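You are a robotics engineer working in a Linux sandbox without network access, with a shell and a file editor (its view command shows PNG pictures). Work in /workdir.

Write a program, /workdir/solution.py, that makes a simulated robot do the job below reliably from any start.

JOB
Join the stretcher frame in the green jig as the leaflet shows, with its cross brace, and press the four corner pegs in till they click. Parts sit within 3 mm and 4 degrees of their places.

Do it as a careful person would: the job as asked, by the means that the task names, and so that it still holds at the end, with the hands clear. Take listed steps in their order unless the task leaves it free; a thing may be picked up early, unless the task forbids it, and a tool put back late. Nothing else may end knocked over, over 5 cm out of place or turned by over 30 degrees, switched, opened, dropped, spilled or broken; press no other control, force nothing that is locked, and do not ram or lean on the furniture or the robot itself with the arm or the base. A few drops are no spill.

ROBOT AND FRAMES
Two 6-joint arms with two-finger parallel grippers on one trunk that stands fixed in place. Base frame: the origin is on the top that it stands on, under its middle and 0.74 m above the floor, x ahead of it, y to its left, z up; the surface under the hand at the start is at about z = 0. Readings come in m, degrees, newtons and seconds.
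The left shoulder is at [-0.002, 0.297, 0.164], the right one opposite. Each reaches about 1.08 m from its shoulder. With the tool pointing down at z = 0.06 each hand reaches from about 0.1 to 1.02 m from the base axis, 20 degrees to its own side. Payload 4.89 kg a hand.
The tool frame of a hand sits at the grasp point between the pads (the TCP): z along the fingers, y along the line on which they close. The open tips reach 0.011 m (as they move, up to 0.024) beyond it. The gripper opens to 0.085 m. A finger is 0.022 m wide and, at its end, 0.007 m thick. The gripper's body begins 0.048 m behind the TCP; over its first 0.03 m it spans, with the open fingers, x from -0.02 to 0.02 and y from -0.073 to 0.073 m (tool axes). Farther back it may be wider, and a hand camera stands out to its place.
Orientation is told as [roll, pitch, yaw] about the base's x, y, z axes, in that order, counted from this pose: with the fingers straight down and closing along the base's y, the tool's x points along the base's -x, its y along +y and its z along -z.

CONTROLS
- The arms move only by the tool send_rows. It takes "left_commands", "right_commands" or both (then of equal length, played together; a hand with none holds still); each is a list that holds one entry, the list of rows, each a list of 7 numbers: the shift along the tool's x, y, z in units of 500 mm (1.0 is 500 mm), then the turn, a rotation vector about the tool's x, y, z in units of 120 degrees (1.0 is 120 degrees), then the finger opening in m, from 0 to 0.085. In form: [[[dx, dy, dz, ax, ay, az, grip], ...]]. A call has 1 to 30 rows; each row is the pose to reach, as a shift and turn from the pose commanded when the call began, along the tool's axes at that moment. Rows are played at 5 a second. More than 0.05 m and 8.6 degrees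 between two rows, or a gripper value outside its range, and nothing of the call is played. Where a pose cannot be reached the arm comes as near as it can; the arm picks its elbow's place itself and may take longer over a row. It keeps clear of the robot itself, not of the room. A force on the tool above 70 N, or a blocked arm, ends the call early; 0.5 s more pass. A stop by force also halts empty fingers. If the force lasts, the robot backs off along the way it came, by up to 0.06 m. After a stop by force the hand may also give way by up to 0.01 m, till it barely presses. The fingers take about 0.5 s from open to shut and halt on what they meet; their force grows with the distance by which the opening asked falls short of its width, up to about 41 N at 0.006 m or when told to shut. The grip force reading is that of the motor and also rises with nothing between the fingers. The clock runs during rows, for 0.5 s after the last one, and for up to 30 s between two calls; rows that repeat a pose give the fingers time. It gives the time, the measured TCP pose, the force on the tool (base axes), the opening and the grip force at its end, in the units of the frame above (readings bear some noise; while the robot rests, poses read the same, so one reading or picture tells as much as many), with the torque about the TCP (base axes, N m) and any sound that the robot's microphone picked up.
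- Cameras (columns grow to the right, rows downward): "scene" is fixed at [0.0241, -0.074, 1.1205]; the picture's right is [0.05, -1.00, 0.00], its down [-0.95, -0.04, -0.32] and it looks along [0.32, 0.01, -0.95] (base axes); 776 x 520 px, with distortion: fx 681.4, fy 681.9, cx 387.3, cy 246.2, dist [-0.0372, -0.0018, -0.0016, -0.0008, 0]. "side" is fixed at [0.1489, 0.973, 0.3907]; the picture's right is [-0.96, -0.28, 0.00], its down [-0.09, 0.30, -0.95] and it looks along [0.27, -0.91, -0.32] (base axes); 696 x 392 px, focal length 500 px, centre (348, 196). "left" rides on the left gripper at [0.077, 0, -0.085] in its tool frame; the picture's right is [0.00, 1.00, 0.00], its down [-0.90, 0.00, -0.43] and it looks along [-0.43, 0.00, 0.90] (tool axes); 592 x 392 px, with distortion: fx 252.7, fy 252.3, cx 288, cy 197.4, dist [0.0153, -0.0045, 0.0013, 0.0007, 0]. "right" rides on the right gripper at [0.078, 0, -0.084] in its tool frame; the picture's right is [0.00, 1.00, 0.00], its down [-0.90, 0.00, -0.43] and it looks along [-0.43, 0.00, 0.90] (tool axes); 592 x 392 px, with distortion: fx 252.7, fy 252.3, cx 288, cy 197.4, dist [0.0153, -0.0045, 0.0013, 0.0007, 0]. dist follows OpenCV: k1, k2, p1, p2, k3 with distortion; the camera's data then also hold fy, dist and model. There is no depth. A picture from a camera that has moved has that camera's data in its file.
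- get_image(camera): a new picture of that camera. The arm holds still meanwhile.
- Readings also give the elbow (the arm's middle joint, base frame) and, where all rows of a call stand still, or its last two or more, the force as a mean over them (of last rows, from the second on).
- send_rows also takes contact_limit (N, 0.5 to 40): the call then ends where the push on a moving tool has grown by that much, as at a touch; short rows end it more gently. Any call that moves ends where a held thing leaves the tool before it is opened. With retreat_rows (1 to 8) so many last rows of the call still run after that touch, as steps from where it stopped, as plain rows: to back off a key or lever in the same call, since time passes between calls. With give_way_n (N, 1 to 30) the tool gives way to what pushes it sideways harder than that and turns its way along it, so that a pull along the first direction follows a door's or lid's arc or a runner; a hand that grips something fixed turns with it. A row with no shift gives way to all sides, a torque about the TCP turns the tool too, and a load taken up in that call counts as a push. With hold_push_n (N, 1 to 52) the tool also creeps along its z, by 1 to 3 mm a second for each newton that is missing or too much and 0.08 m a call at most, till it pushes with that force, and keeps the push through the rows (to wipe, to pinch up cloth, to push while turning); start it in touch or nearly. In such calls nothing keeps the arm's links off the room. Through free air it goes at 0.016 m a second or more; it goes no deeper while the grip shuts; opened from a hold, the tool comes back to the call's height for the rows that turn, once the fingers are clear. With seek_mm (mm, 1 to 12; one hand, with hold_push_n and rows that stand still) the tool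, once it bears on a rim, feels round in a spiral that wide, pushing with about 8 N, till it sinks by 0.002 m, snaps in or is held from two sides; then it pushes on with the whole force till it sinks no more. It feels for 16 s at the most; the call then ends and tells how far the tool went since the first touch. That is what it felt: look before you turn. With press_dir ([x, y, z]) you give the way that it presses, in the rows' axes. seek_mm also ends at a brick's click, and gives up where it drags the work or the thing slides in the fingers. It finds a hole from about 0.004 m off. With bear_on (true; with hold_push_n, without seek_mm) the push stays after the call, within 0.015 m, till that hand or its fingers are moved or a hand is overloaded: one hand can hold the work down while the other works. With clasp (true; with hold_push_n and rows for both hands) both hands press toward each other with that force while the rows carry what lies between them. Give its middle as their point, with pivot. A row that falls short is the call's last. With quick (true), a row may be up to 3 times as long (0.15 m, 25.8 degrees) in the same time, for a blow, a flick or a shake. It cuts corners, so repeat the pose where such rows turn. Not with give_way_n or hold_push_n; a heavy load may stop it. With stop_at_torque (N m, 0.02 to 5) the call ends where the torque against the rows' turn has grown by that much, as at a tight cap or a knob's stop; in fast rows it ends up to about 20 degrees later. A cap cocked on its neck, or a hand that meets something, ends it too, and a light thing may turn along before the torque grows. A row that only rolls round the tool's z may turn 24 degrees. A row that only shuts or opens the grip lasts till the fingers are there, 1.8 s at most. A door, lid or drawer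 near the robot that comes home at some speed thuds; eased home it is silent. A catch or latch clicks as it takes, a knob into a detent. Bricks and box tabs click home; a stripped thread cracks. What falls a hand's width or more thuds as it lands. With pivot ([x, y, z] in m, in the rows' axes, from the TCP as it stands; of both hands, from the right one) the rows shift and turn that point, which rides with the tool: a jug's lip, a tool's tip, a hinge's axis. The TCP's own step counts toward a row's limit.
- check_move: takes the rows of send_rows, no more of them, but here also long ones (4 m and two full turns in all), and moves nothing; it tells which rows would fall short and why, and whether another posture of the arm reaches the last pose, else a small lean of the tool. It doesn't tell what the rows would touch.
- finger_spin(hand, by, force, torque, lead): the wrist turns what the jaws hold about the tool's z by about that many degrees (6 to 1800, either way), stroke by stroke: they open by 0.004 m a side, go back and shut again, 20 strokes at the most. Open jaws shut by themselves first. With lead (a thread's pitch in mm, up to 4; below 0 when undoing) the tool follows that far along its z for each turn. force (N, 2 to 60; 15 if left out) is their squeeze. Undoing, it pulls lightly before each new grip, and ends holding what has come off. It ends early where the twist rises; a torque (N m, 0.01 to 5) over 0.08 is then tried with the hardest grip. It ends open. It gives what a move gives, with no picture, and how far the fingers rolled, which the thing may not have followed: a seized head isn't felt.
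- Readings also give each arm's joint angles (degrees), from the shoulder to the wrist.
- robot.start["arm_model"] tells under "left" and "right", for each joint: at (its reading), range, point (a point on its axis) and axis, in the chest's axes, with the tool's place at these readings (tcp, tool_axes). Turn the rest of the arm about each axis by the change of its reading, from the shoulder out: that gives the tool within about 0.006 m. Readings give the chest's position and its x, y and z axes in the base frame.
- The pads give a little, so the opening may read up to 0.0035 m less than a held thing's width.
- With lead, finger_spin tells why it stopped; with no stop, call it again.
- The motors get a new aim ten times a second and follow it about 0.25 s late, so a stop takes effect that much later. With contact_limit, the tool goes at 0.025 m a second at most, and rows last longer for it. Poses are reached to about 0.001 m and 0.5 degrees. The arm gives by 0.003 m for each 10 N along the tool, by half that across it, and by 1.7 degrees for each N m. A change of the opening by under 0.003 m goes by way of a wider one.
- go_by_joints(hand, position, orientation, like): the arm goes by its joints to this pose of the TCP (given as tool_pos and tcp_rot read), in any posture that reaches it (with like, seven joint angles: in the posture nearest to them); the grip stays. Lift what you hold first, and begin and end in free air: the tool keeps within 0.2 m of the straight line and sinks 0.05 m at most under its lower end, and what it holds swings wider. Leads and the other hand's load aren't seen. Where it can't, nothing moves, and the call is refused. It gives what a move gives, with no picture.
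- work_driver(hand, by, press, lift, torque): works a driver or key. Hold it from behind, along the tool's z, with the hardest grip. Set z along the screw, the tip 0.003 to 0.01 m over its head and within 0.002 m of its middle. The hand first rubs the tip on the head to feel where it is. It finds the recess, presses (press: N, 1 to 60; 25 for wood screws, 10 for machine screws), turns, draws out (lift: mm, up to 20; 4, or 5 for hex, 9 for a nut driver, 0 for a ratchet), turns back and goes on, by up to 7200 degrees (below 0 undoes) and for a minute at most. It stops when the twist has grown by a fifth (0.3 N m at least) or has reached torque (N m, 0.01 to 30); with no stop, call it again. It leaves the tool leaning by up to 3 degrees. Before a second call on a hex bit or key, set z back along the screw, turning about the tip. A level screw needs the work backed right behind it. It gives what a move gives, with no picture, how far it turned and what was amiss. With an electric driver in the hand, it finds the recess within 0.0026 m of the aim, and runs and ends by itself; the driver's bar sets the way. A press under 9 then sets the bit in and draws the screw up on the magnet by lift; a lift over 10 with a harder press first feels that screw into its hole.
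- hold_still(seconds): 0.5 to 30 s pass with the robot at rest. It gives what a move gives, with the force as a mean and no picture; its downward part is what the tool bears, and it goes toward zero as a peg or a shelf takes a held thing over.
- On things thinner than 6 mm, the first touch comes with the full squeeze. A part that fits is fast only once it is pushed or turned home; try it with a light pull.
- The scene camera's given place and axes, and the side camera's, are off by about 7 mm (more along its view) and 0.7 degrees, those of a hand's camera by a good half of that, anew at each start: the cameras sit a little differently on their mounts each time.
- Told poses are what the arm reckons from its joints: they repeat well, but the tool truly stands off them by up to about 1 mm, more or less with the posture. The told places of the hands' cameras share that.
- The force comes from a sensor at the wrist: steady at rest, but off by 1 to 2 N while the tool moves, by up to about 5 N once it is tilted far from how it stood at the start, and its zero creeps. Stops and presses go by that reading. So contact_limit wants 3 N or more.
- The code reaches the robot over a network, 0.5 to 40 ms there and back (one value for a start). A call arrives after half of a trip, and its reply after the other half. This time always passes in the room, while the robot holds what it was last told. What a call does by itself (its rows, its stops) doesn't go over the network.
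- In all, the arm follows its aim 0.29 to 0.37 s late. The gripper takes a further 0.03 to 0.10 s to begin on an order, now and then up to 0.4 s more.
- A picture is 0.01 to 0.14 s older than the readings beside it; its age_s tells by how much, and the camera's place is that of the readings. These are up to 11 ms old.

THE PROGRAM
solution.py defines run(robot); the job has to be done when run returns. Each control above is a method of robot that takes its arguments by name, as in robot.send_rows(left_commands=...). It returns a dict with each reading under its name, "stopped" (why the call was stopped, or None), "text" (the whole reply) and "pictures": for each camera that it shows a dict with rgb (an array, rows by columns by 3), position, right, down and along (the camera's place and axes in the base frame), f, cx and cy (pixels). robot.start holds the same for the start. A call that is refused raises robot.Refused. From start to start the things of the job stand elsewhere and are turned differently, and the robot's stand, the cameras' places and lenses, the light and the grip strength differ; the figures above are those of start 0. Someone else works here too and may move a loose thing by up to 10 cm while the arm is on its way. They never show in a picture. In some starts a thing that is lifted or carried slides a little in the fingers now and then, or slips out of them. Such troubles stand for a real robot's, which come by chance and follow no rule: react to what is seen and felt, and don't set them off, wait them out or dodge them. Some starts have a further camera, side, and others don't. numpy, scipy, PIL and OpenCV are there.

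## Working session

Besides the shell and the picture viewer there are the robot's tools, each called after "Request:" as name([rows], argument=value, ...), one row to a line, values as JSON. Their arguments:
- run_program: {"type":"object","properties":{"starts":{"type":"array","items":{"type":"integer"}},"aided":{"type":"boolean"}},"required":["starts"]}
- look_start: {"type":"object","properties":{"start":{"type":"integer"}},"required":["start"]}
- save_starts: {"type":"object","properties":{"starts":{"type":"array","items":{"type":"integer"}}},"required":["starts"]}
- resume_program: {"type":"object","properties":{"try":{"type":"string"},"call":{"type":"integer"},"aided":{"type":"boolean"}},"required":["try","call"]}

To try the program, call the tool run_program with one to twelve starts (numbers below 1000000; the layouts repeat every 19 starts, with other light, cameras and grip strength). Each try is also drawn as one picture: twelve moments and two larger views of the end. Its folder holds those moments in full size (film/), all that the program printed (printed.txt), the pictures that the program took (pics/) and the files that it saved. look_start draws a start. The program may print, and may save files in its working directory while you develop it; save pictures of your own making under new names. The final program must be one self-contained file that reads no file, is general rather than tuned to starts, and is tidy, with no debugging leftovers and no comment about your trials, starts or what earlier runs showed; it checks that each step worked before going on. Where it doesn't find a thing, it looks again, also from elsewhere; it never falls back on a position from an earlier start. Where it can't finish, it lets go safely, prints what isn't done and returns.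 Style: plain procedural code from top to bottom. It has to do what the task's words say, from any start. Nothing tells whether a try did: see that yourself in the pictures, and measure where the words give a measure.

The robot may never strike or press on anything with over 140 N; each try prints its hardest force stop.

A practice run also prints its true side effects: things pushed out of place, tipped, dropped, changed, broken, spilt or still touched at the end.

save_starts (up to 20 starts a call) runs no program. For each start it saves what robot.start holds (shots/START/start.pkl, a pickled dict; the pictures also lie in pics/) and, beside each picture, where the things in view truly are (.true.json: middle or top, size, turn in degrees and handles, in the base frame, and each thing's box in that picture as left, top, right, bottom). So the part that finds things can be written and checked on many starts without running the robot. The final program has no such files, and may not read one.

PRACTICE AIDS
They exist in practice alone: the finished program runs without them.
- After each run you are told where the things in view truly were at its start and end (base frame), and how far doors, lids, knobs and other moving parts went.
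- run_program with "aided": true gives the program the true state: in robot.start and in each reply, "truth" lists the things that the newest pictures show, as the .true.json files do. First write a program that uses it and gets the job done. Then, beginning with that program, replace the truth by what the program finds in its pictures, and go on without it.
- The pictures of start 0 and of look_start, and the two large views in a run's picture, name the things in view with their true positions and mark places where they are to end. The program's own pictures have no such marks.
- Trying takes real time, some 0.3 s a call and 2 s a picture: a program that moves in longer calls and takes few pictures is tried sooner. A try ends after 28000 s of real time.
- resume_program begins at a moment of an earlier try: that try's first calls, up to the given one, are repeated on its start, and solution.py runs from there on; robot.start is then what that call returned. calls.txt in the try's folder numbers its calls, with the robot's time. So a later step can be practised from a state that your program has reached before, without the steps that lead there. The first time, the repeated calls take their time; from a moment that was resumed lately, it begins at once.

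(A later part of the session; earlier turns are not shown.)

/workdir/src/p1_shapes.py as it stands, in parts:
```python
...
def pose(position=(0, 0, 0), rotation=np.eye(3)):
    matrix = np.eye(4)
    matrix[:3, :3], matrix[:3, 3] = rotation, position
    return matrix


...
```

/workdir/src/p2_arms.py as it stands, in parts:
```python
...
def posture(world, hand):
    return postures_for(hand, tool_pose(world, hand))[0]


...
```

```bash
cd /workdir; cat > pl.sh <<'EOF'
#!/bin/bash
# compact log
grep -vE '^   \[[0-9]+\] (check|frame|$)' runs/$1/printed.txt | sed -E 's/; the commanded pose.*//; s/the force on the tool changed by as much as was asked/touch/; s/; another posture.*//; s/ +/ /g; s/checkpoint/ck/' | cut -c1-${2:-190}
EOF
chmod +x pl.sh; ./pl.sh 013_start12 | grep -v "correction"
```

```text
== ck 0 t 0.0 cpu 0 pics 0 joined 0 loose 0 {}
 [90] found long bar [0.3591 0.1501 0.023 ] [0. 0. 1.] 0.94
 [90] found short bar [ 0.285 -0.2859 0.023 ] [-0. -0. 1.] 0.84
 [90] found long bar [0.3591 0.2179 0.023 ] [0. 0. 1.] 0.91
 [90] found cross brace [0.323 0.3109 0.023 ] [-0. -0. 1.] 0.89
 [90] found peg [ 0.406 -0.3711 0.03 ] [ 0. -0. 1.] 0.98
 [90] found peg [ 0.276 -0.3549 0.03 ] [ 0. -0. 1.] 0.97
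 [90] found short bar [ 0.5185 -0.4722 0.0165] [0.01 0.65 0.76] 0.81
 [90] found peg [ 0.1433 -0.1283 0.011 ] [-0. 0. -1.] 0.96
 [90] found peg [ 0.327 -0.4751 0.016 ] [ 0. -0. 1.] 0.96
== ck 1 t 89.6 cpu 14 pics 20 joined 0 loose 9 {}
 [119] pick long bar [0.3592 0.15 0.023 ] [ 0. -0. 1.] fit 0.89 left cost 0.4 0.046
 [127] hover 0.97 94 mm [-0.4 -0.1 0. ] deg [-0. -0. -0.1]
== ck 2 t 138.2 cpu 18 pics 23 joined 0 loose 8 {'left': 'long bar'}
 [138] held 23 [0.93 0.85 0.74 0.73] 42 mm [ 0.2 0. -0.1] deg [0.3 0. 0.2]
 [138] place left [0. 0.0856 0.009 ] cost 0.2 0.046 [[ 50. 14. 120. 134. 90. -40.]]
 [144] held 24 [0.98 0.9 0.85 0.7 ] 42 mm [ 0.1 -0.1 -0.1] deg [ 0. 0. -0.]
 [154] lowered [ 0.2 -0.4 -0.4] [0.5, -0.2, 1.3] [0.14, 0.09, 0.05] stopped in row 10 None
== ck 3 t 174.7 cpu 20 pics 27 joined 1 loose 8 {}
 [187] pick long bar [0.359 0.2177 0.023 ] [-0. -0. 1.] fit 0.94 left cost 0.4 0.046
 [194] hover 0.95 94 mm [0.1 0.1 0. ] deg [-0. -0. -0.1]
== ck 4 t 205.7 cpu 23 pics 30 joined 1 loose 7 {'left': 'long bar'}
 [206] held 30 [0.92 0.84 0.72 0.72] 42 mm [ 0.4 0.4 -0.2] deg [-0.1 -0.1 -0.2]
 [206] place left [ 0. -0.0856 0.009 ] cost 0.2 0.046 [[ 37. 24. 105. 129. 90. -53.]]
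 [220] held 31 [0.98 0.9 0.74 0.75] 42 mm [ 0.1 -0.1 -0.1] deg [-0. 0.3 -0. ]
 [230] lowered [-0.1 0.1 -0.2] [-0.3, -0.3, 0.8] [-0.13, -0.02, -0.04] stopped in row 10 None
== ck 5 t 250.2 cpu 24 pics 34 joined 2 loose 7 {}
 [262] pick cross brace [0.3228 0.3109 0.023 ] [0. 0. 1.] fit 0.96 left cost 0.9 0.036
 [268] hover 0.98 42 mm [ 0.2 -0. -0. ] deg [ 0. -0. -0.]
== ck 6 t 279.5 cpu 28 pics 37 joined 2 loose 6 {'left': 'cross brace'}
 [280] held 37 [0.87 0.79 0.78 0.75] 12 mm [-0. -0.3 0. ] deg [ 0.1 -1.3 0. ]
 [280] place left [0. 0. 0.009] cost 0.3 0.036 [[ 46. 21. 109. 129. 89. 46.]]
 [294] held 38 [0.87 0.76 0.78 0.75] 12 mm [ 0. 0. -0.3] deg [ 0. 1.6 -0. ]
 [298] held 39 [0.87 0.79 0.78 0.75] 12 mm [ 0.1 -0. 0.4] deg [0. 0.5 0. ]
 [308] lowered [ 0.3 0.1 -0.4] [0.1, 0.2, 3.5] [0.04, 0.25, -0.03] None None
== ck 7 t 322.6 cpu 29 pics 42 joined 3 loose 6 {}
 [333] pick short bar [ 0.2852 -0.2861 0.023 ] [0. 0. 1.] fit 0.94 left cost 1.1 0.046
 [342] ROBOT DISAGREES left [[63.0, 38.0, 74.0, 112.0, 90.0, 67.0]] [ -8. -12. 104. 92. 90. -0.] row 1: joint 6 at its end (1 is at the shoulder); short by 0.235 m and 137.0 degrees
 [350] ROBOT DISAGREES left [[63.0, 38.0, 74.0, 112.0, 90.0, 67.0]] [98. 2. 23. 24. 90. 0.] row 1: joint 6 at its end (1 is at the shoulder); short by 0.235 m and 137.0 degrees
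Setback: there is no clear way for the left arm.
== ck 8 t 350.5 cpu 33 pics 44 joined 3 loose 6 {}
 [363] drag short bar [ 0.518 -0.4722 0.016 ] [0.0303 0.0175 0. ] right
PLAY right 12 short by [0.0139 0. ] joints [-19.9, 14.6, 0.0, 123.2, 138.0, 90.0, 10.1] other [ -8. -12. 104. 92. 90. 0.] 
 None
 [392] dragged mm [-17.6 30.7 14. ] deg [-0. -0. 0.] [-0.9, -0.1, 0.6]
== ck 9 t 394.5 cpu 35 pics 46 joined 3 loose 6 {}
 [406] pick short bar [ 0.2851 -0.286 0.023 ] [-0. 0. 1.] fit 0.94 left cost 1.1 0.046
 [423] hover 0.98 62 mm [-0.5 0. 0. ] deg [-0. -0. 0.]
== ck 10 t 433.6 cpu 39 pics 49 joined 3 loose 5 {'left': 'short bar'}
 [434] held 49 [0.82 0.74 0.72 0.72] 25 mm [-0.4 0.4 -0. ] deg [ 0. -0.5 -0.2]
 [434] place left [0.111 0. 0.009] cost 0.1 0.046 [[ 36. 10. 125. 135. 90. 37.]]
 [440] held 50 [0.9 0.84 0.82 0.81] 25 mm [ 0.4 -0. -0.3] deg [-0. 0.1 0. ]
 [450] lowered [-0.8 0.4 0.1] [0.1, -0.3, 0.4] [0.0, -0.01, 0.0] stopped in row 9 ( None
== ck 11 t 468.6 cpu 41 pics 53 joined 4 loose 5 {}
 [483] not confirmed short bar [ 0.5483 -0.4547 0.016 ] None 53
 [483] found short bar [ 0.5274 -0.4746 0.009 ] [ 0. -0. 1.] 0.88
== ck 12 t 483.0 cpu 42 pics 55 joined 4 loose 5 {}
 [483] searched for short bar [ 0.5483 -0.4547 0.016 ] found
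== ck 13 t 483.0 cpu 42 pics 55 joined 4 loose 5 {}
 [495] pick short bar [ 0.5273 -0.4747 0.009 ] [0. 0. 1.] fit 0.93 right cost 0.3 0.046
 [504] hover 0.89 62 mm [-0.1 -0.2 0. ] deg [ 0. -0. 0.1]
== ck 14 t 515.6 cpu 45 pics 58 joined 4 loose 4 {'right': 'short bar'}
 [516] held 58 [0.76 0.7 0.68 0.68] 20 mm [-0.4 0.8 -0.3] deg [ 0. -1.4 0.3]
 [516] place right [-0.111 0. 0.009] cost 0.0 0.046 [[ 19. -2. 139. 135. 89. 18.]]
 [521] held 59 [0.85 0.74 0.59 0.69] 12 mm [ 1. -0.1 0.3] deg [-0. 1.5 -0. ]
 [525] held 60 [0.83 0.75 0.73 0.71] 20 mm [ 0.1 -0. 0.2] deg [ 0. 0.2 -0. ]
 [535] lowered [ 0.5 0.1 -0.9] [-0.9, 0.1, 1.3] [-0.05, 0.07, 0.02] None None
== ck 15 t 550.0 cpu 47 pics 63 joined 5 loose 4 {}
 [562] pick peg [ 0.1441 -0.1279 0.011 ] [ 0. 0. -1.] fit 0.97 right cost 0.2 0.022
 [570] hover 0.94 32 mm [0.3 0.3 0. ] deg [ 0. -0. -0.]
== ck 16 t 580.6 cpu 52 pics 66 joined 5 loose 3 {'right': 'peg'}
 [581] held 66 [0.71 0.43 0.58 0.68] 16 mm [-0.4 -0.4 0. ] deg [ 0.2 -0.2 -0. ]
 [581] meet [0.3796 0.0187 0.3134] [[ 22. -15. 137. 176. 55. -35.]] [[ 8. 36. 98. -15. 34. 24.]]
 [601] held 67 [0.58 0.56 0.59 0.58] 6 mm [-9.5 -0. 11.9] deg [ 0. -23.8 0. ]
 [601] taker sees 0.00 2 mm [-0. 0. 0.] deg [0. 0. 0.]
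 [605] taker sees 0.00 0 mm [0. 0. 0.] deg [0. 0. 0.]
 [609] grip gap 0.0 0.016
Setback: the fingers did not get the peg.
== ck 17 t 615.3 cpu 55 pics 70 joined 5 loose 3 {'right': 'peg'}
 [617] held 70 [0.8 0. 0. 0.6] 6 mm [-0.1 -0.1 -0. ] deg [0. 0.2 0. ]
 [617] meet [ 0.2937 -0.0957 0.252 ] [[-10. 21. 126. 21. 33. 93.]] [[ 54. 1. 136. 196. 94. 27.]]
 [617] ROBOT DISAGREES right [[-23.0, 24.0, 126.0, 32.0, 44.0, 104.0]] [-10. 16. 103. 18. 32. 71.] row 1: joint 6 at its end (1 is at the shoulder); short by 0.124 m and 46.0 degrees
 [627] ROBOT DISAGREES right [[-23.0, 24.0, 126.0, 32.0, 44.0, 104.0]] [ -8. -12. 104. 92. 90. -0.] row 1: joint 6 at its end (1 is at the shoulder); short by 0.124 m and 46.0 degrees
 [635] ROBOT DISAGREES right [[-23.0, 24.0, 126.0, 32.0, 44.0, 104.0]] [98. 2. 21. 23. 90. -0.] row 1: joint 6 at its end (1 is at the shoulder); short by 0.124 m and 46.0 degrees
Setback: there is no clear way for the right arm.
== ck 18 t 635.1 cpu 57 pics 71 joined 5 loose 3 {'right': 'peg'}
 [637] held 71 [0.69 0.43 0.44 0.68] 9 mm [-0.1 0.1 -0. ] deg [-0. 0.1 -0. ]
 [637] meet [ 0.2937 -0.0957 0.252 ] [[-10. 21. 126. 20. 33. 93.]] [[ 54. 1. 136. 196. 94. 27.]]
 [637] ROBOT DISAGREES right [[-23.0, 24.0, 126.0, 32.0, 44.0, 104.0]] [98. 2. 21. 23. 90. -0.] row 1: joint 6 at its end (1 is at the shoulder); short by 0.125 m and 46.0 degrees
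 [648] ROBOT DISAGREES right [[-23.0, 24.0, 126.0, 32.0, 44.0, 104.0]] [ -8. -12. 104. 92. 90. -0.] row 1: joint 6 at its end (1 is at the shoulder); short by 0.125 m and 46.0 degrees
 [657] ROBOT DISAGREES right [[-23.0, 24.0, 126.0, 32.0, 44.0, 104.0]] [98. 2. 21. 23. 90. -1.] row 1: joint 6 at its end (1 is at the shoulder); short by 0.125 m and 46.0 degrees
Setback: there is no clear way for the right arm.
== ck 19 t 657.0 cpu 60 pics 72 joined 5 loose 3 {'right': 'peg'}
 [659] put down at [ 0.4592 -0.2521 0.025 ] [-0. -0. -1.]
== ck 20 t 671.6 cpu 60 pics 72 joined 5 loose 4 {}
 [682] pick peg [ 0.2764 -0.3551 0.03 ] [-0. 0. 1.] fit 0.88 left cost 1.1 0.03
 [700] hover 0.87 34 mm [-0.6 -0.3 -0. ] deg [ 0. -0. 0.]
== ck 21 t 710.2 cpu 65 pics 75 joined 5 loose 3 {'left': 'peg'}
 [710] held 75 [0.83 0.59 0.49 0.6 ] 16 mm [-0.3 -0.5 0.3] deg [ 0.4 -0.4 -0. ]
 [710] place left [ 0.111 -0.0855 0.018 ] cost 0.0 0.03 [[ 30. 16. 114. 129. 90. 1.]]
 [717] held 76 [0.74 0.63 0.67 0.49] 24 mm [ 0.1 -0. 0.3] deg [ 0. -0.1 -0. ]
 [727] lowered [-0. -0.8 3. ] [0.2, -0.8, -1.5] [0.02, 0.0, 0.01] stopped in row 9 ( None
 [738] lowered [ 0.9 -0.7 7.9] [-0.1, 0.3, 1.0] [-0.02, 0.01, -0.01] stopped in row 10 snap
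== ck 22 t 748.9 cpu 67 pics 79 joined 6 loose 3 {}
 [759] forgot peg [ 0.459 -0.252 0.0216] 0.01 52
 [759] found peg [ 0.445 -0.2517 0.025 ] [-0. -0. -1.] 0.93
 [759] pick peg [ 0.4059 -0.3711 0.03 ] [-0. 0. 1.] fit 0.89 right cost 0.0 0.03
 [768] hover 0.86 36 mm [ 0.2 0.1 -0. ] deg [ 0. -0. -0.]
== ck 23 t 778.4 cpu 71 pics 82 joined 6 loose 2 {'right': 'peg'}
 [778] held 82 [0.93 0.64 0.61 0.63] 21 mm [0. 0. 0.4] deg [ 0.4 -0.4 0.2]
 [778] place right [-0.111 -0.0855 0.018 ] cost 0.0 0.03 [[ 15. 6. 127. 133. 90. -0.]]
 [783] held 83 [0.76 0.63 0.53 0.54] 25 mm [0. 0.1 0.3] deg [-0. -0.1 0. ]
 [793] lowered [0.3 0.3 2.9] [-0.4, 0.6, -0.4] [-0.05, -0.11, 0.0] stopped in row 8 ( None
 [804] lowered [ 0.4 -0.1 8.3] [-0.7, 0.2, 2.0] [-0.04, -0.08, 0.01] stopped in row 9 ( snap
== ck 24 t 811.8 cpu 72 pics 86 joined 7 loose 2 {}
 [812] searched for peg [ 0.459 -0.252 0.0216] found
== ck 25 t 811.8 cpu 72 pics 86 joined 7 loose 2 {}
 [828] pick peg [ 0.4449 -0.2522 0.025 ] [-0. 0. -1.] fit 0.92 right cost 0.0 0.022
 [842] hover 0.92 34 mm [-0. 0.1 0. ] deg [ 0. -0. -0.]
== ck 26 t 852.7 cpu 76 pics 89 joined 7 loose 1 {'right': 'peg'}
 [853] held 89 [0.79 0.66 0.5 0.39] 10 mm [-0.3 0.1 0. ] deg [-0.1 -0.2 0.2]
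 [853] meet [0.3796 0.0187 0.3134] [[ 22. -15. 137. 175. 55. -35.]] [[ 8. 36. 98. -15. 34. 24.]]
 [875] held 90 [0.58 0.58 0.56 0.56] 6 mm [ 0.7 -0. 0.2] deg [ 0. -0. -0.]
 [875] taker sees 0.00 0 mm [0. 0. 0.] deg [0. 0. 0.]
 [878] taker sees 1.00 6 mm [ 0.2 -0.6 -0.4] deg [0.1 0.1 0. ]
 [882] forces [-4.2, -3.9, 2.8] [-1.1, 1.4, -0.3]
== ck 27 t 894.7 cpu 77 pics 93 joined 7 loose 1 {'left': 'peg'}
 [895] held 93 [0.98 0.48 0.63 0.46] 25 mm [-0.8 -0. 0.1] deg [ 0.1 -0.5 0. ]
 [895] place left [0.111 0.0855 0.018 ] cost 0.0 0.03 [[ 43. 3. 129. 132. 90. -2.]]
 [895] ROBOT DISAGREES left [[43.0, -1.0, 126.0, 125.0, 90.0, -2.0]] [ -8. -12. 104. 92. 90. 0.] row 1: joint 4 at its end (1 is at the shoulder); short by 0.146 m and 118.0 degrees
 [896] ROBOT DISAGREES left [[43.0, -1.0, 126.0, 125.0, 90.0, -2.0]] [ -8. -12. 104. 92. 90. 0.] row 1: joint 4 at its end (1 is at the shoulder); short by 0.146 m and 118.0 degrees
 [906] ROBOT DISAGREES left [[43.0, -1.0, 126.0, 125.0, 90.0, -2.0]] [98. 2. 22. 24. 90. 0.] row 1: joint 4 at its end (1 is at the shoulder); short by 0.146 m and 118.0 degrees
Setback: there is no clear way for the left arm.
== ck 28 t 905.8 cpu 78 pics 94 joined 7 loose 1 {'left': 'peg'}
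 [908] held 94 [0.98 0.54 0.66 0.5 ] 24 mm [-0.1 -0. 0.2] deg [ 0. -0.4 -0. ]
 [908] place left [0.111 0.0855 0.018 ] cost 0.0 0.03 [[ 43. 3. 129. 132. 90. -2.]]
 [908] ROBOT DISAGREES left [[43.0, -1.0, 126.0, 124.0, 90.0, -2.0]] [98. 2. 22. 24. 90. 0.] row 1: joint 4 at its end (1 is at the shoulder); short by 0.146 m and 118.0 degrees
 [917] ROBOT DISAGREES left [[43.0, -1.0, 126.0, 124.0, 90.0, -2.0]] [ -8. -12. 104. 92. 90. -0.] row 1: joint 4 at its end (1 is at the shoulder); short by 0.146 m and 118.0 degrees
 [926] ROBOT DISAGREES left [[43.0, -1.0, 126.0, 124.0, 90.0, -2.0]] [98. 2. 22. 24. 90. 0.] row 1: joint 4 at its end (1 is at the shoulder); short by 0.146 m and 118.0 degrees
Setback: there is no clear way for the left arm.
== ck 29 t 926.3 cpu 79 pics 95 joined 7 loose 1 {'left': 'peg'}
 [928] held 95 [0.99 0.65 0.56 0.66] 23 mm [-0.1 -0. 0.3] deg [ 0. -0.3 -0. ]
 [928] place left [0.111 0.0855 0.018 ] cost 0.0 0.03 [[ 43. 4. 129. 131. 90. -2.]]
 [928] ROBOT DISAGREES left [[43.0, -1.0, 126.0, 124.0, 90.0, -2.0]] [98. 2. 22. 24. 90. 0.] row 1: joint 4 at its end (1 is at the shoulder); short by 0.146 m and 118.0 degrees
 [938] ROBOT DISAGREES left [[43.0, -1.0, 126.0, 124.0, 90.0, -2.0]] [ -8. -12. 104. 92. 90. 0.] row 1: joint 4 at its end (1 is at the shoulder); short by 0.146 m and 118.0 degrees
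 [945] ROBOT DISAGREES left [[43.0, -1.0, 126.0, 124.0, 90.0, -2.0]] [98. 2. 22. 24. 90. 0.] row 1: joint 4 at its end (1 is at the shoulder); short by 0.146 m and 118.0 degrees
Setback: there is no clear way for the left arm.
== ck 30 t 945.2 cpu 80 pics 96 joined 7 loose 1 {'left': 'peg'}
 [947] put down at [0.3092 0.1479 0.03 ] [0. 0. 1.]
== ck 31 t 962.0 cpu 81 pics 96 joined 7 loose 2 {}
 [986] pick peg [ 0.3266 -0.4751 0.016 ] [ 0. -0. 1.] fit 0.89 right cost 0.8 0.03
 [1004] hover 0.85 36 mm [ 0.4 0.3 -0. ] deg [ 0. -0. -0.]
== ck 32 t 1014.7 cpu 84 pics 99 joined 7 loose 1 {'right': 'peg'}
 [1015] held 99 [1.01 0.61 0.7 0.56] 22 mm [-0. 0.1 0.4] deg [ 0.2 -0.4 -0. ]
 [1015] place right [-0.111 0.0855 0.018 ] cost 0.0 0.03 [[ 24. -15. 145. 130. 90. -6.]]
 [1020] held 100 [0.83 0.57 0.54 0.56] 26 mm [ 0.1 -0. 0.2] deg [ 0. -0. 0.]
 [1030] lowered [ 0.4 -0.1 3.4] [0.3, 1.9, -0.6] [-0.16, -0.05, 0.02] stopped in row 9 ( None
 [1042] lowered [ 0.5 -0.1 8.1] [0.5, 1.7, 1.6] [-0.2, -0.04, 0.01] stopped in row 9 ( snap
== ck 33 t 1054.6 cpu 85 pics 103 joined 8 loose 1 {}
 [1067] pick peg [0.3091 0.1484 0.03 ] [-0. -0. 1.] fit 0.86 left cost 0.0 0.03
 [1079] hover 0.80 34 mm [-0.1 -0.1 -0. ] deg [-0. -0. 0.]
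== ck 34 t 1089.2 cpu 88 pics 106 joined 8 loose 0 {'left': 'peg'}
 [1089] held 106 [0.91 0.69 0.64 0.62] 29 mm [-0.1 -0.2 0.3] deg [ 0.4 -0.3 -0.1]
 [1089] place left [0.111 0.0855 0.018 ] cost 0.0 0.03 [[ 43. 3. 129. 132. 90. -2.]]
 [1093] held 107 [0.83 0.61 0.58 0.56] 24 mm [0.1 0. 0.2] deg [-0. -0. -0.]
 [1103] lowered [ 0.4 -0.6 3.4] [0.0, -1.5, -1.1] [0.09, -0.06, 0.01] stopped in row 9 ( None
 [1114] lowered [-0.3 0.6 7.8] [-0.7, -1.0, 1.0] [0.13, -0.05, -0.02] stopped in row 9 ( snap
== ck 35 t 1126.1 cpu 90 pics 110 joined 9 loose 0 {}
The frame is joined, and its four pegs are pressed home.
real 1396 {'check_move': (200, 108), 'send_rows': (423, 1084), 'get_image': (106, 104), 'hold_still': (7, 11)} 20:25:42
cpu 89.627307535 pics 110
```

```bash
cd /workdir; ./pl.sh 013_start5 240| head -42; echo; ./pl.sh 013_start3 | head -34
```

```text
== ck 0 t 0.0 cpu 0 pics 0 joined 0 loose 0 {}
 [129] found short bar [ 0.3591 -0.1539 0.023 ] [ 0. -0. 1.] 0.90
 [129] found long bar [0.256 0.322 0.023] [-0. 0. 1.] 0.93
 [129] found long bar [0.359 0.2503 0.023 ] [0. 0. 1.] 0.92
 [129] found short bar [ 0.4911 -0.3817 0.009 ] [-0. 0. 1.] 0.83
 [129] found cross brace [0.4016 0.4578 0.0206] [-0.17 0.1 0.98] 0.80
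 [129] found peg [ 0.5119 -0.3102 0.03 ] [ 0. -0. 1.] 0.94
 [129] found peg [ 0.14 -0.311 0.0074] [1. 0. 0.] 0.96
 [129] found peg [ 0.2291 -0.4031 0.016 ] [ 0. -0. 1.] 0.98
 [129] found peg [ 0.1981 -0.1482 0.016 ] [ 0. -0. 1.] 0.82
== ck 1 t 128.8 cpu 13 pics 20 joined 0 loose 9 {}
 [146] pick long bar [0.3593 0.2503 0.023 ] [ 0. -0. 1.] fit 0.93 left cost 0.4 0.046
 [154] hover 0.97 94 mm [-0.5 0. 0. ] deg [-0. -0. -0.]
== ck 2 t 164.4 cpu 17 pics 23 joined 0 loose 8 {'left': 'long bar'}
 [164] held 23 [0.87 0.79 0.67 0.64] 43 mm [ 0.4 -0.2 0. ] deg [ 0.1 -0.3 -0. ]
 [164] place left [ 0. -0.0856 0.009 ] cost 0.1 0.046 [[ 39. -1. 137. 137. 90. 38.]]
 [175] held 24 [0.98 0.9 0.68 0.68] 44 mm [ 0.1 -0. -0. ] deg [0. 0.1 0. ]
 [175] correction mm [ 0.3 0.4 -0.2] deg [-0. -0.3 -0.3]
 [184] lowered [ 0.1 0.1 -0.2] [0.5, 0.8, 1.8] [-0.05, 0.29, 0.02] stopped in row 9 ( None
== ck 3 t 200.6 cpu 18 pics 27 joined 1 loose 8 {}
 [210] pick long bar [0.2559 0.3223 0.023 ] [-0. -0. 1.] fit 0.91 right cost 1.6 0.046
 [218] ROBOT DISAGREES right [[63.0, 44.0, 64.0, 108.0, 90.0, -121.0]] [ -8. -12. 104. 92. 90. -0.] row 1: joint 6 at its end (1 is at the shoulder); short by 0.216 m and 50.0 degrees
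 [225] ROBOT DISAGREES right [[63.0, 44.0, 64.0, 108.0, 90.0, -121.0]] [98. 2. 22. 24. 90. 0.] row 1: joint 6 at its end (1 is at the shoulder); short by 0.216 m and 50.0 degrees
Setback: there is no clear way for the right arm.
== ck 4 t 225.3 cpu 21 pics 29 joined 1 loose 8 {}
 [242] pick long bar [0.2557 0.322 0.023 ] [-0. -0. 1.] fit 0.91 right cost 1.6 0.046
 [250] hover 0.92 94 mm [-0.2 0.3 0. ] deg [-0. -0. 0.]
== ck 5 t 260.6 cpu 24 pics 32 joined 1 loose 7 {'right': 'long bar'}
 [261] held 32 [0.88 0.8 0.75 0.64] 43 mm [-0.1 0. -0.2] deg [ 0.4 -0. -0. ]
 [261] place right [0. 0.0856 0.009 ] cost 0.1 0.046 [[ 40. -0. 137. 137. 90. 41.]]
 [261] ROBOT DISAGREES right [[40.0, -6.0, 133.0, 127.0, 90.0, 41.0]] [98. 2. 22. 24. 90. 0.] row 1: joint 6 at its end (1 is at the shoulder); short by 0.291 m and 124.0 degrees
 [270] ROBOT DISAGREES right [[40.0, -6.0, 133.0, 127.0, 90.0, 41.0]] [ -8. -12. 104. 92. 90. -0.] row 1: joint 6 at its end (1 is at the shoulder); short by 0.291 m and 124.0 degrees
 [278] ROBOT DISAGREES right [[40.0, -6.0, 133.0, 127.0, 90.0, 41.0]] [98. 2. 22. 24. 90. -0.] row 1: joint 6 at its end (1 is at the shoulder); short by 0.291 m and 124.0 degrees
Setback: there is no clear way for the right arm.
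== ck 6 t 278.3 cpu 25 pics 33 joined 1 loose 7 {'right': 'long bar'}
 [280] held 33 [0.88 0.8 0.75 0.66] 42 mm [ 0. -0. -0.] deg [ 0. 0. -0.]
 [280] place right [0. 0.0856 0.009 ] cost 0.1 0.046 [[ 40. -0. 137. 137. 90. 41.]]
 [280] ROBOT DISAGREES right [[40.0, -6.0, 133.0, 127.0, 90.0, 41.0]] [98. 2. 22. 24. 90. -0.] row 1: joint 6 at its end (1 is at the shoulder); short by 0.291 m and 124.0 degrees
 [289] ROBOT DISAGREES right [[40.0, -6.0, 133.0, 127.0, 90.0, 41.0]] [ -8. -12. 104. 92. 90. -0.] row 1: joint 6 at its end (1 is at the shoulder); short by 0.291 m and 124.0 degrees
 [297] ROBOT DISAGREES right [[40.0, -6.0, 133.0, 127.0, 90.0, 41.0]] [98. 2. 22. 24. 90. 0.] row 1: joint 6 at its end (1 is at the shoulder); short by 0.291 m and 124.0 degrees
Setback: there is no clear way for the right arm.
== ck 7 t 296.6 cpu 25 pics 34 joined 1 loose 7 {'right': 'long bar'}

== ck 0 t 0.0 cpu 0 pics 0 joined 0 loose 0 {}
 [115] found short bar [ 0.3919 -0.1573 0.023 ] [-0. -0. 1.] 0.88
 [115] found long bar [0.359 0.3678 0.023 ] [-0. 0. 1.] 0.98
 [115] found short bar [ 0.1939 -0.3191 0.009 ] [-0. -0. 1.] 0.89
 [115] found cross brace [0.2828 0.455 0.023 ] [-0. 0. 1.] 0.94
 [115] found peg [ 0.4589 -0.0791 0.03 ] [-0. -0. 1.] 0.92
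 [115] found peg [ 0.3397 -0.3492 0.0074] [1. 0. 0.] 0.93
 [115] found peg [ 0.5448 -0.2413 0.016 ] [ 0. -0. 1.] 0.94
 [115] found peg [ 0.4361 -0.2402 0.03 ] [-0. -0. 1.] 0.82
 [115] found long bar [0.3499 0.5243 0.009 ] [-0. 0. 1.] 0.84
== ck 1 t 114.9 cpu 15 pics 20 joined 0 loose 9 {}
 [142] pick long bar [0.359 0.3683 0.023 ] [-0. 0. 1.] fit 0.92 left cost 1.0 0.046
 [149] hover 0.97 94 mm [-0.4 0.2 0. ] deg [-0. -0. -0.]
Setback: the left hand was stopped: stopped in row 4 (left hand): touch
== ck 2 t 155.7 cpu 19 pics 23 joined 0 loose 9 {}
 [171] forgot long bar [0.3594 0.3681 0.023 ] 0.12 111
 [171] pick long bar [0.35 0.5243 0.009 ] [ 0. -0. 1.] fit 0.84 left cost 3.2 0.038
 [178] hover 0.93 94 mm [ 0. -0.2 -0. ] deg [ 0. -0. -0.1]
Setback: the left hand was stopped: stopped in row 6 (left hand): touch
== ck 3 t 185.8 cpu 23 pics 26 joined 0 loose 8 {}
 [203] found long bar [0.3234 0.3264 0.023 ] [0. 0. 1.] 0.95
 [203] searched for long bar [0.3594 0.3681 0.023 ] found
== ck 4 t 202.7 cpu 24 pics 28 joined 0 loose 9 {}
 [219] pick long bar [0.3235 0.3269 0.023 ] [0. 0. 1.] fit 0.95 right cost 1.4 0.046
 [236] hover 0.94 94 mm [-1. -0.3 -0. ] deg [ 0. 0. -0.1]
== ck 5 t 247.0 cpu 28 pics 31 joined 0 loose 8 {'right': 'long bar'}
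 [247] held 31 [0.9 0.82 0.63 0.82] 39 mm [-0.3 1. 0.5] deg [-0.1 -0.5 -0.1]
 [247] place right [0. 0.0856 0.009 ] cost 0.3 0.046 [[ 52. 17. 116. 132. 90. -38.]]
 [253] held 32 [0.97 0.89 0.72 0.89] 39 mm [ 0.2 -0.1 -0.5] deg [-0. 0.5 0. ]
 [253] correction mm [-0.3 1.1 0.4] deg [-0.2 -0.5 0.2]
 [263] lowered [0.1 0.5 2. ] [-0.7, -0.3, 0.7] [-0.18, -0.11, 0.02] stopped in row 9 ( None
== ck 6 t 282.2 cpu 29 pics 35 joined 1 loose 8 {}
 [300] pick long bar [0.3499 0.5242 0.009 ] [0. 0. 1.] fit 0.89 left cost 3.3 0.038
 [309] hover 0.93 94 mm [ 0. 0.1 -0. ] deg [ 0. -0. -0.1]
```

```bash
cd /workdir && ls && wc -l src/*.py && cat build.py ed.py pl.sh && ls runs
```

```text
arm0.py
base.py
build.py
dbg_common.py
dev.py
ed.py
explore1.py
geo.py
lib.py
pfit.py
pics
pl.sh
runs
shots
solution.py
src
start0
t_cal.py
t_geo.py
t_geo2.py
t_plan.py
t_room.py
t_scan.py
tk.py
tmp
truth.py
  280 src/p1_shapes.py
  291 src/p2_arms.py
  178 src/p3_pictures.py
  156 src/p4_room.py
  313 src/p5_parts.py
  184 src/p6_grasps.py
  198 src/p7_handling.py
  249 src/p8_frame.py
 1849 total
"""build.py [final | RUNDIR checkpoint]"""
import sys,glob,pickle,base64,re
src=''.join(open(f).read() for f in sorted(glob.glob('/workdir/src/p*.py')))
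if sys.argv[1:]==['final']:
    out=[]; dedent=None
    for l in src.split('\n'):
        if dedent is not None:
            out.append(l[4:]); dedent=None; continue
        if 'dbg(' in l:
            continue
        out.append(l)
    src='\n'.join(out).rstrip()+'\n'
else:
    src+=open('/workdir/dbg_common.py').read()
    if len(sys.argv)>2:
        ck=pickle.load(open('/workdir/runs/%s/log2.pkl'%sys.argv[1],'rb'))[1][int(sys.argv[2])]
        src+='_RESUME=%r\n'%base64.b64encode(pickle.dumps(ck['state']))
        print('t',ck['t'])
        for l in open('/workdir/runs/%s/calls.txt'%sys.argv[1]):
            if any(abs(float(x)-ck['t'])<0.06 for x in re.findall(r'\d+\.\d+',l)[:2]): print(l.rstrip()[:150])
open('/workdir/solution.py','w').write(src); compile(src,'s','exec'); print(len(src.split('\n')),'lines')
def sub(p,a,b):
    import glob
    p=glob.glob('/workdir/src/'+p+'*.py')[0] if len(p)==2 else '/workdir/'+p
    s=open(p).read(); assert s.count(a)==1,(p,s.count(a),a); open(p,'w').write(s.replace(a,b))
def func(p,name,new):
    import glob,re
    p=glob.glob('/workdir/src/'+p+'*.py')[0]; s=open(p).read()
    i=s.index('def %s('%name); m=re.search(r'\n\n\n|\Z',s[i:]); j=i+m.start()
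    new=new.strip('\n')
    open(p,'w').write(s[:i]+new+s[j:] if new else s[:i]+s[j+3:])
#!/bin/bash
# compact log
grep -vE '^   \[[0-9]+\] (check|frame|$)' runs/$1/printed.txt | sed -E 's/; the commanded pose.*//; s/the force on the tool changed by as much as was asked/touch/; s/; another posture.*//; s/ +/ /g; s/checkpoint/ck/' | cut -c1-${2:-190}
002_start0
003_start18
004_start18
005_start18
006_start0
006_start12
007_start0
007_start13
007_start15
007_start2
007_start3
007_start5
008_start15
008_start3
008_start5
009_start0
010_start0
011_start0
012_start0
013_start12
013_start2
013_start3
013_start5
```

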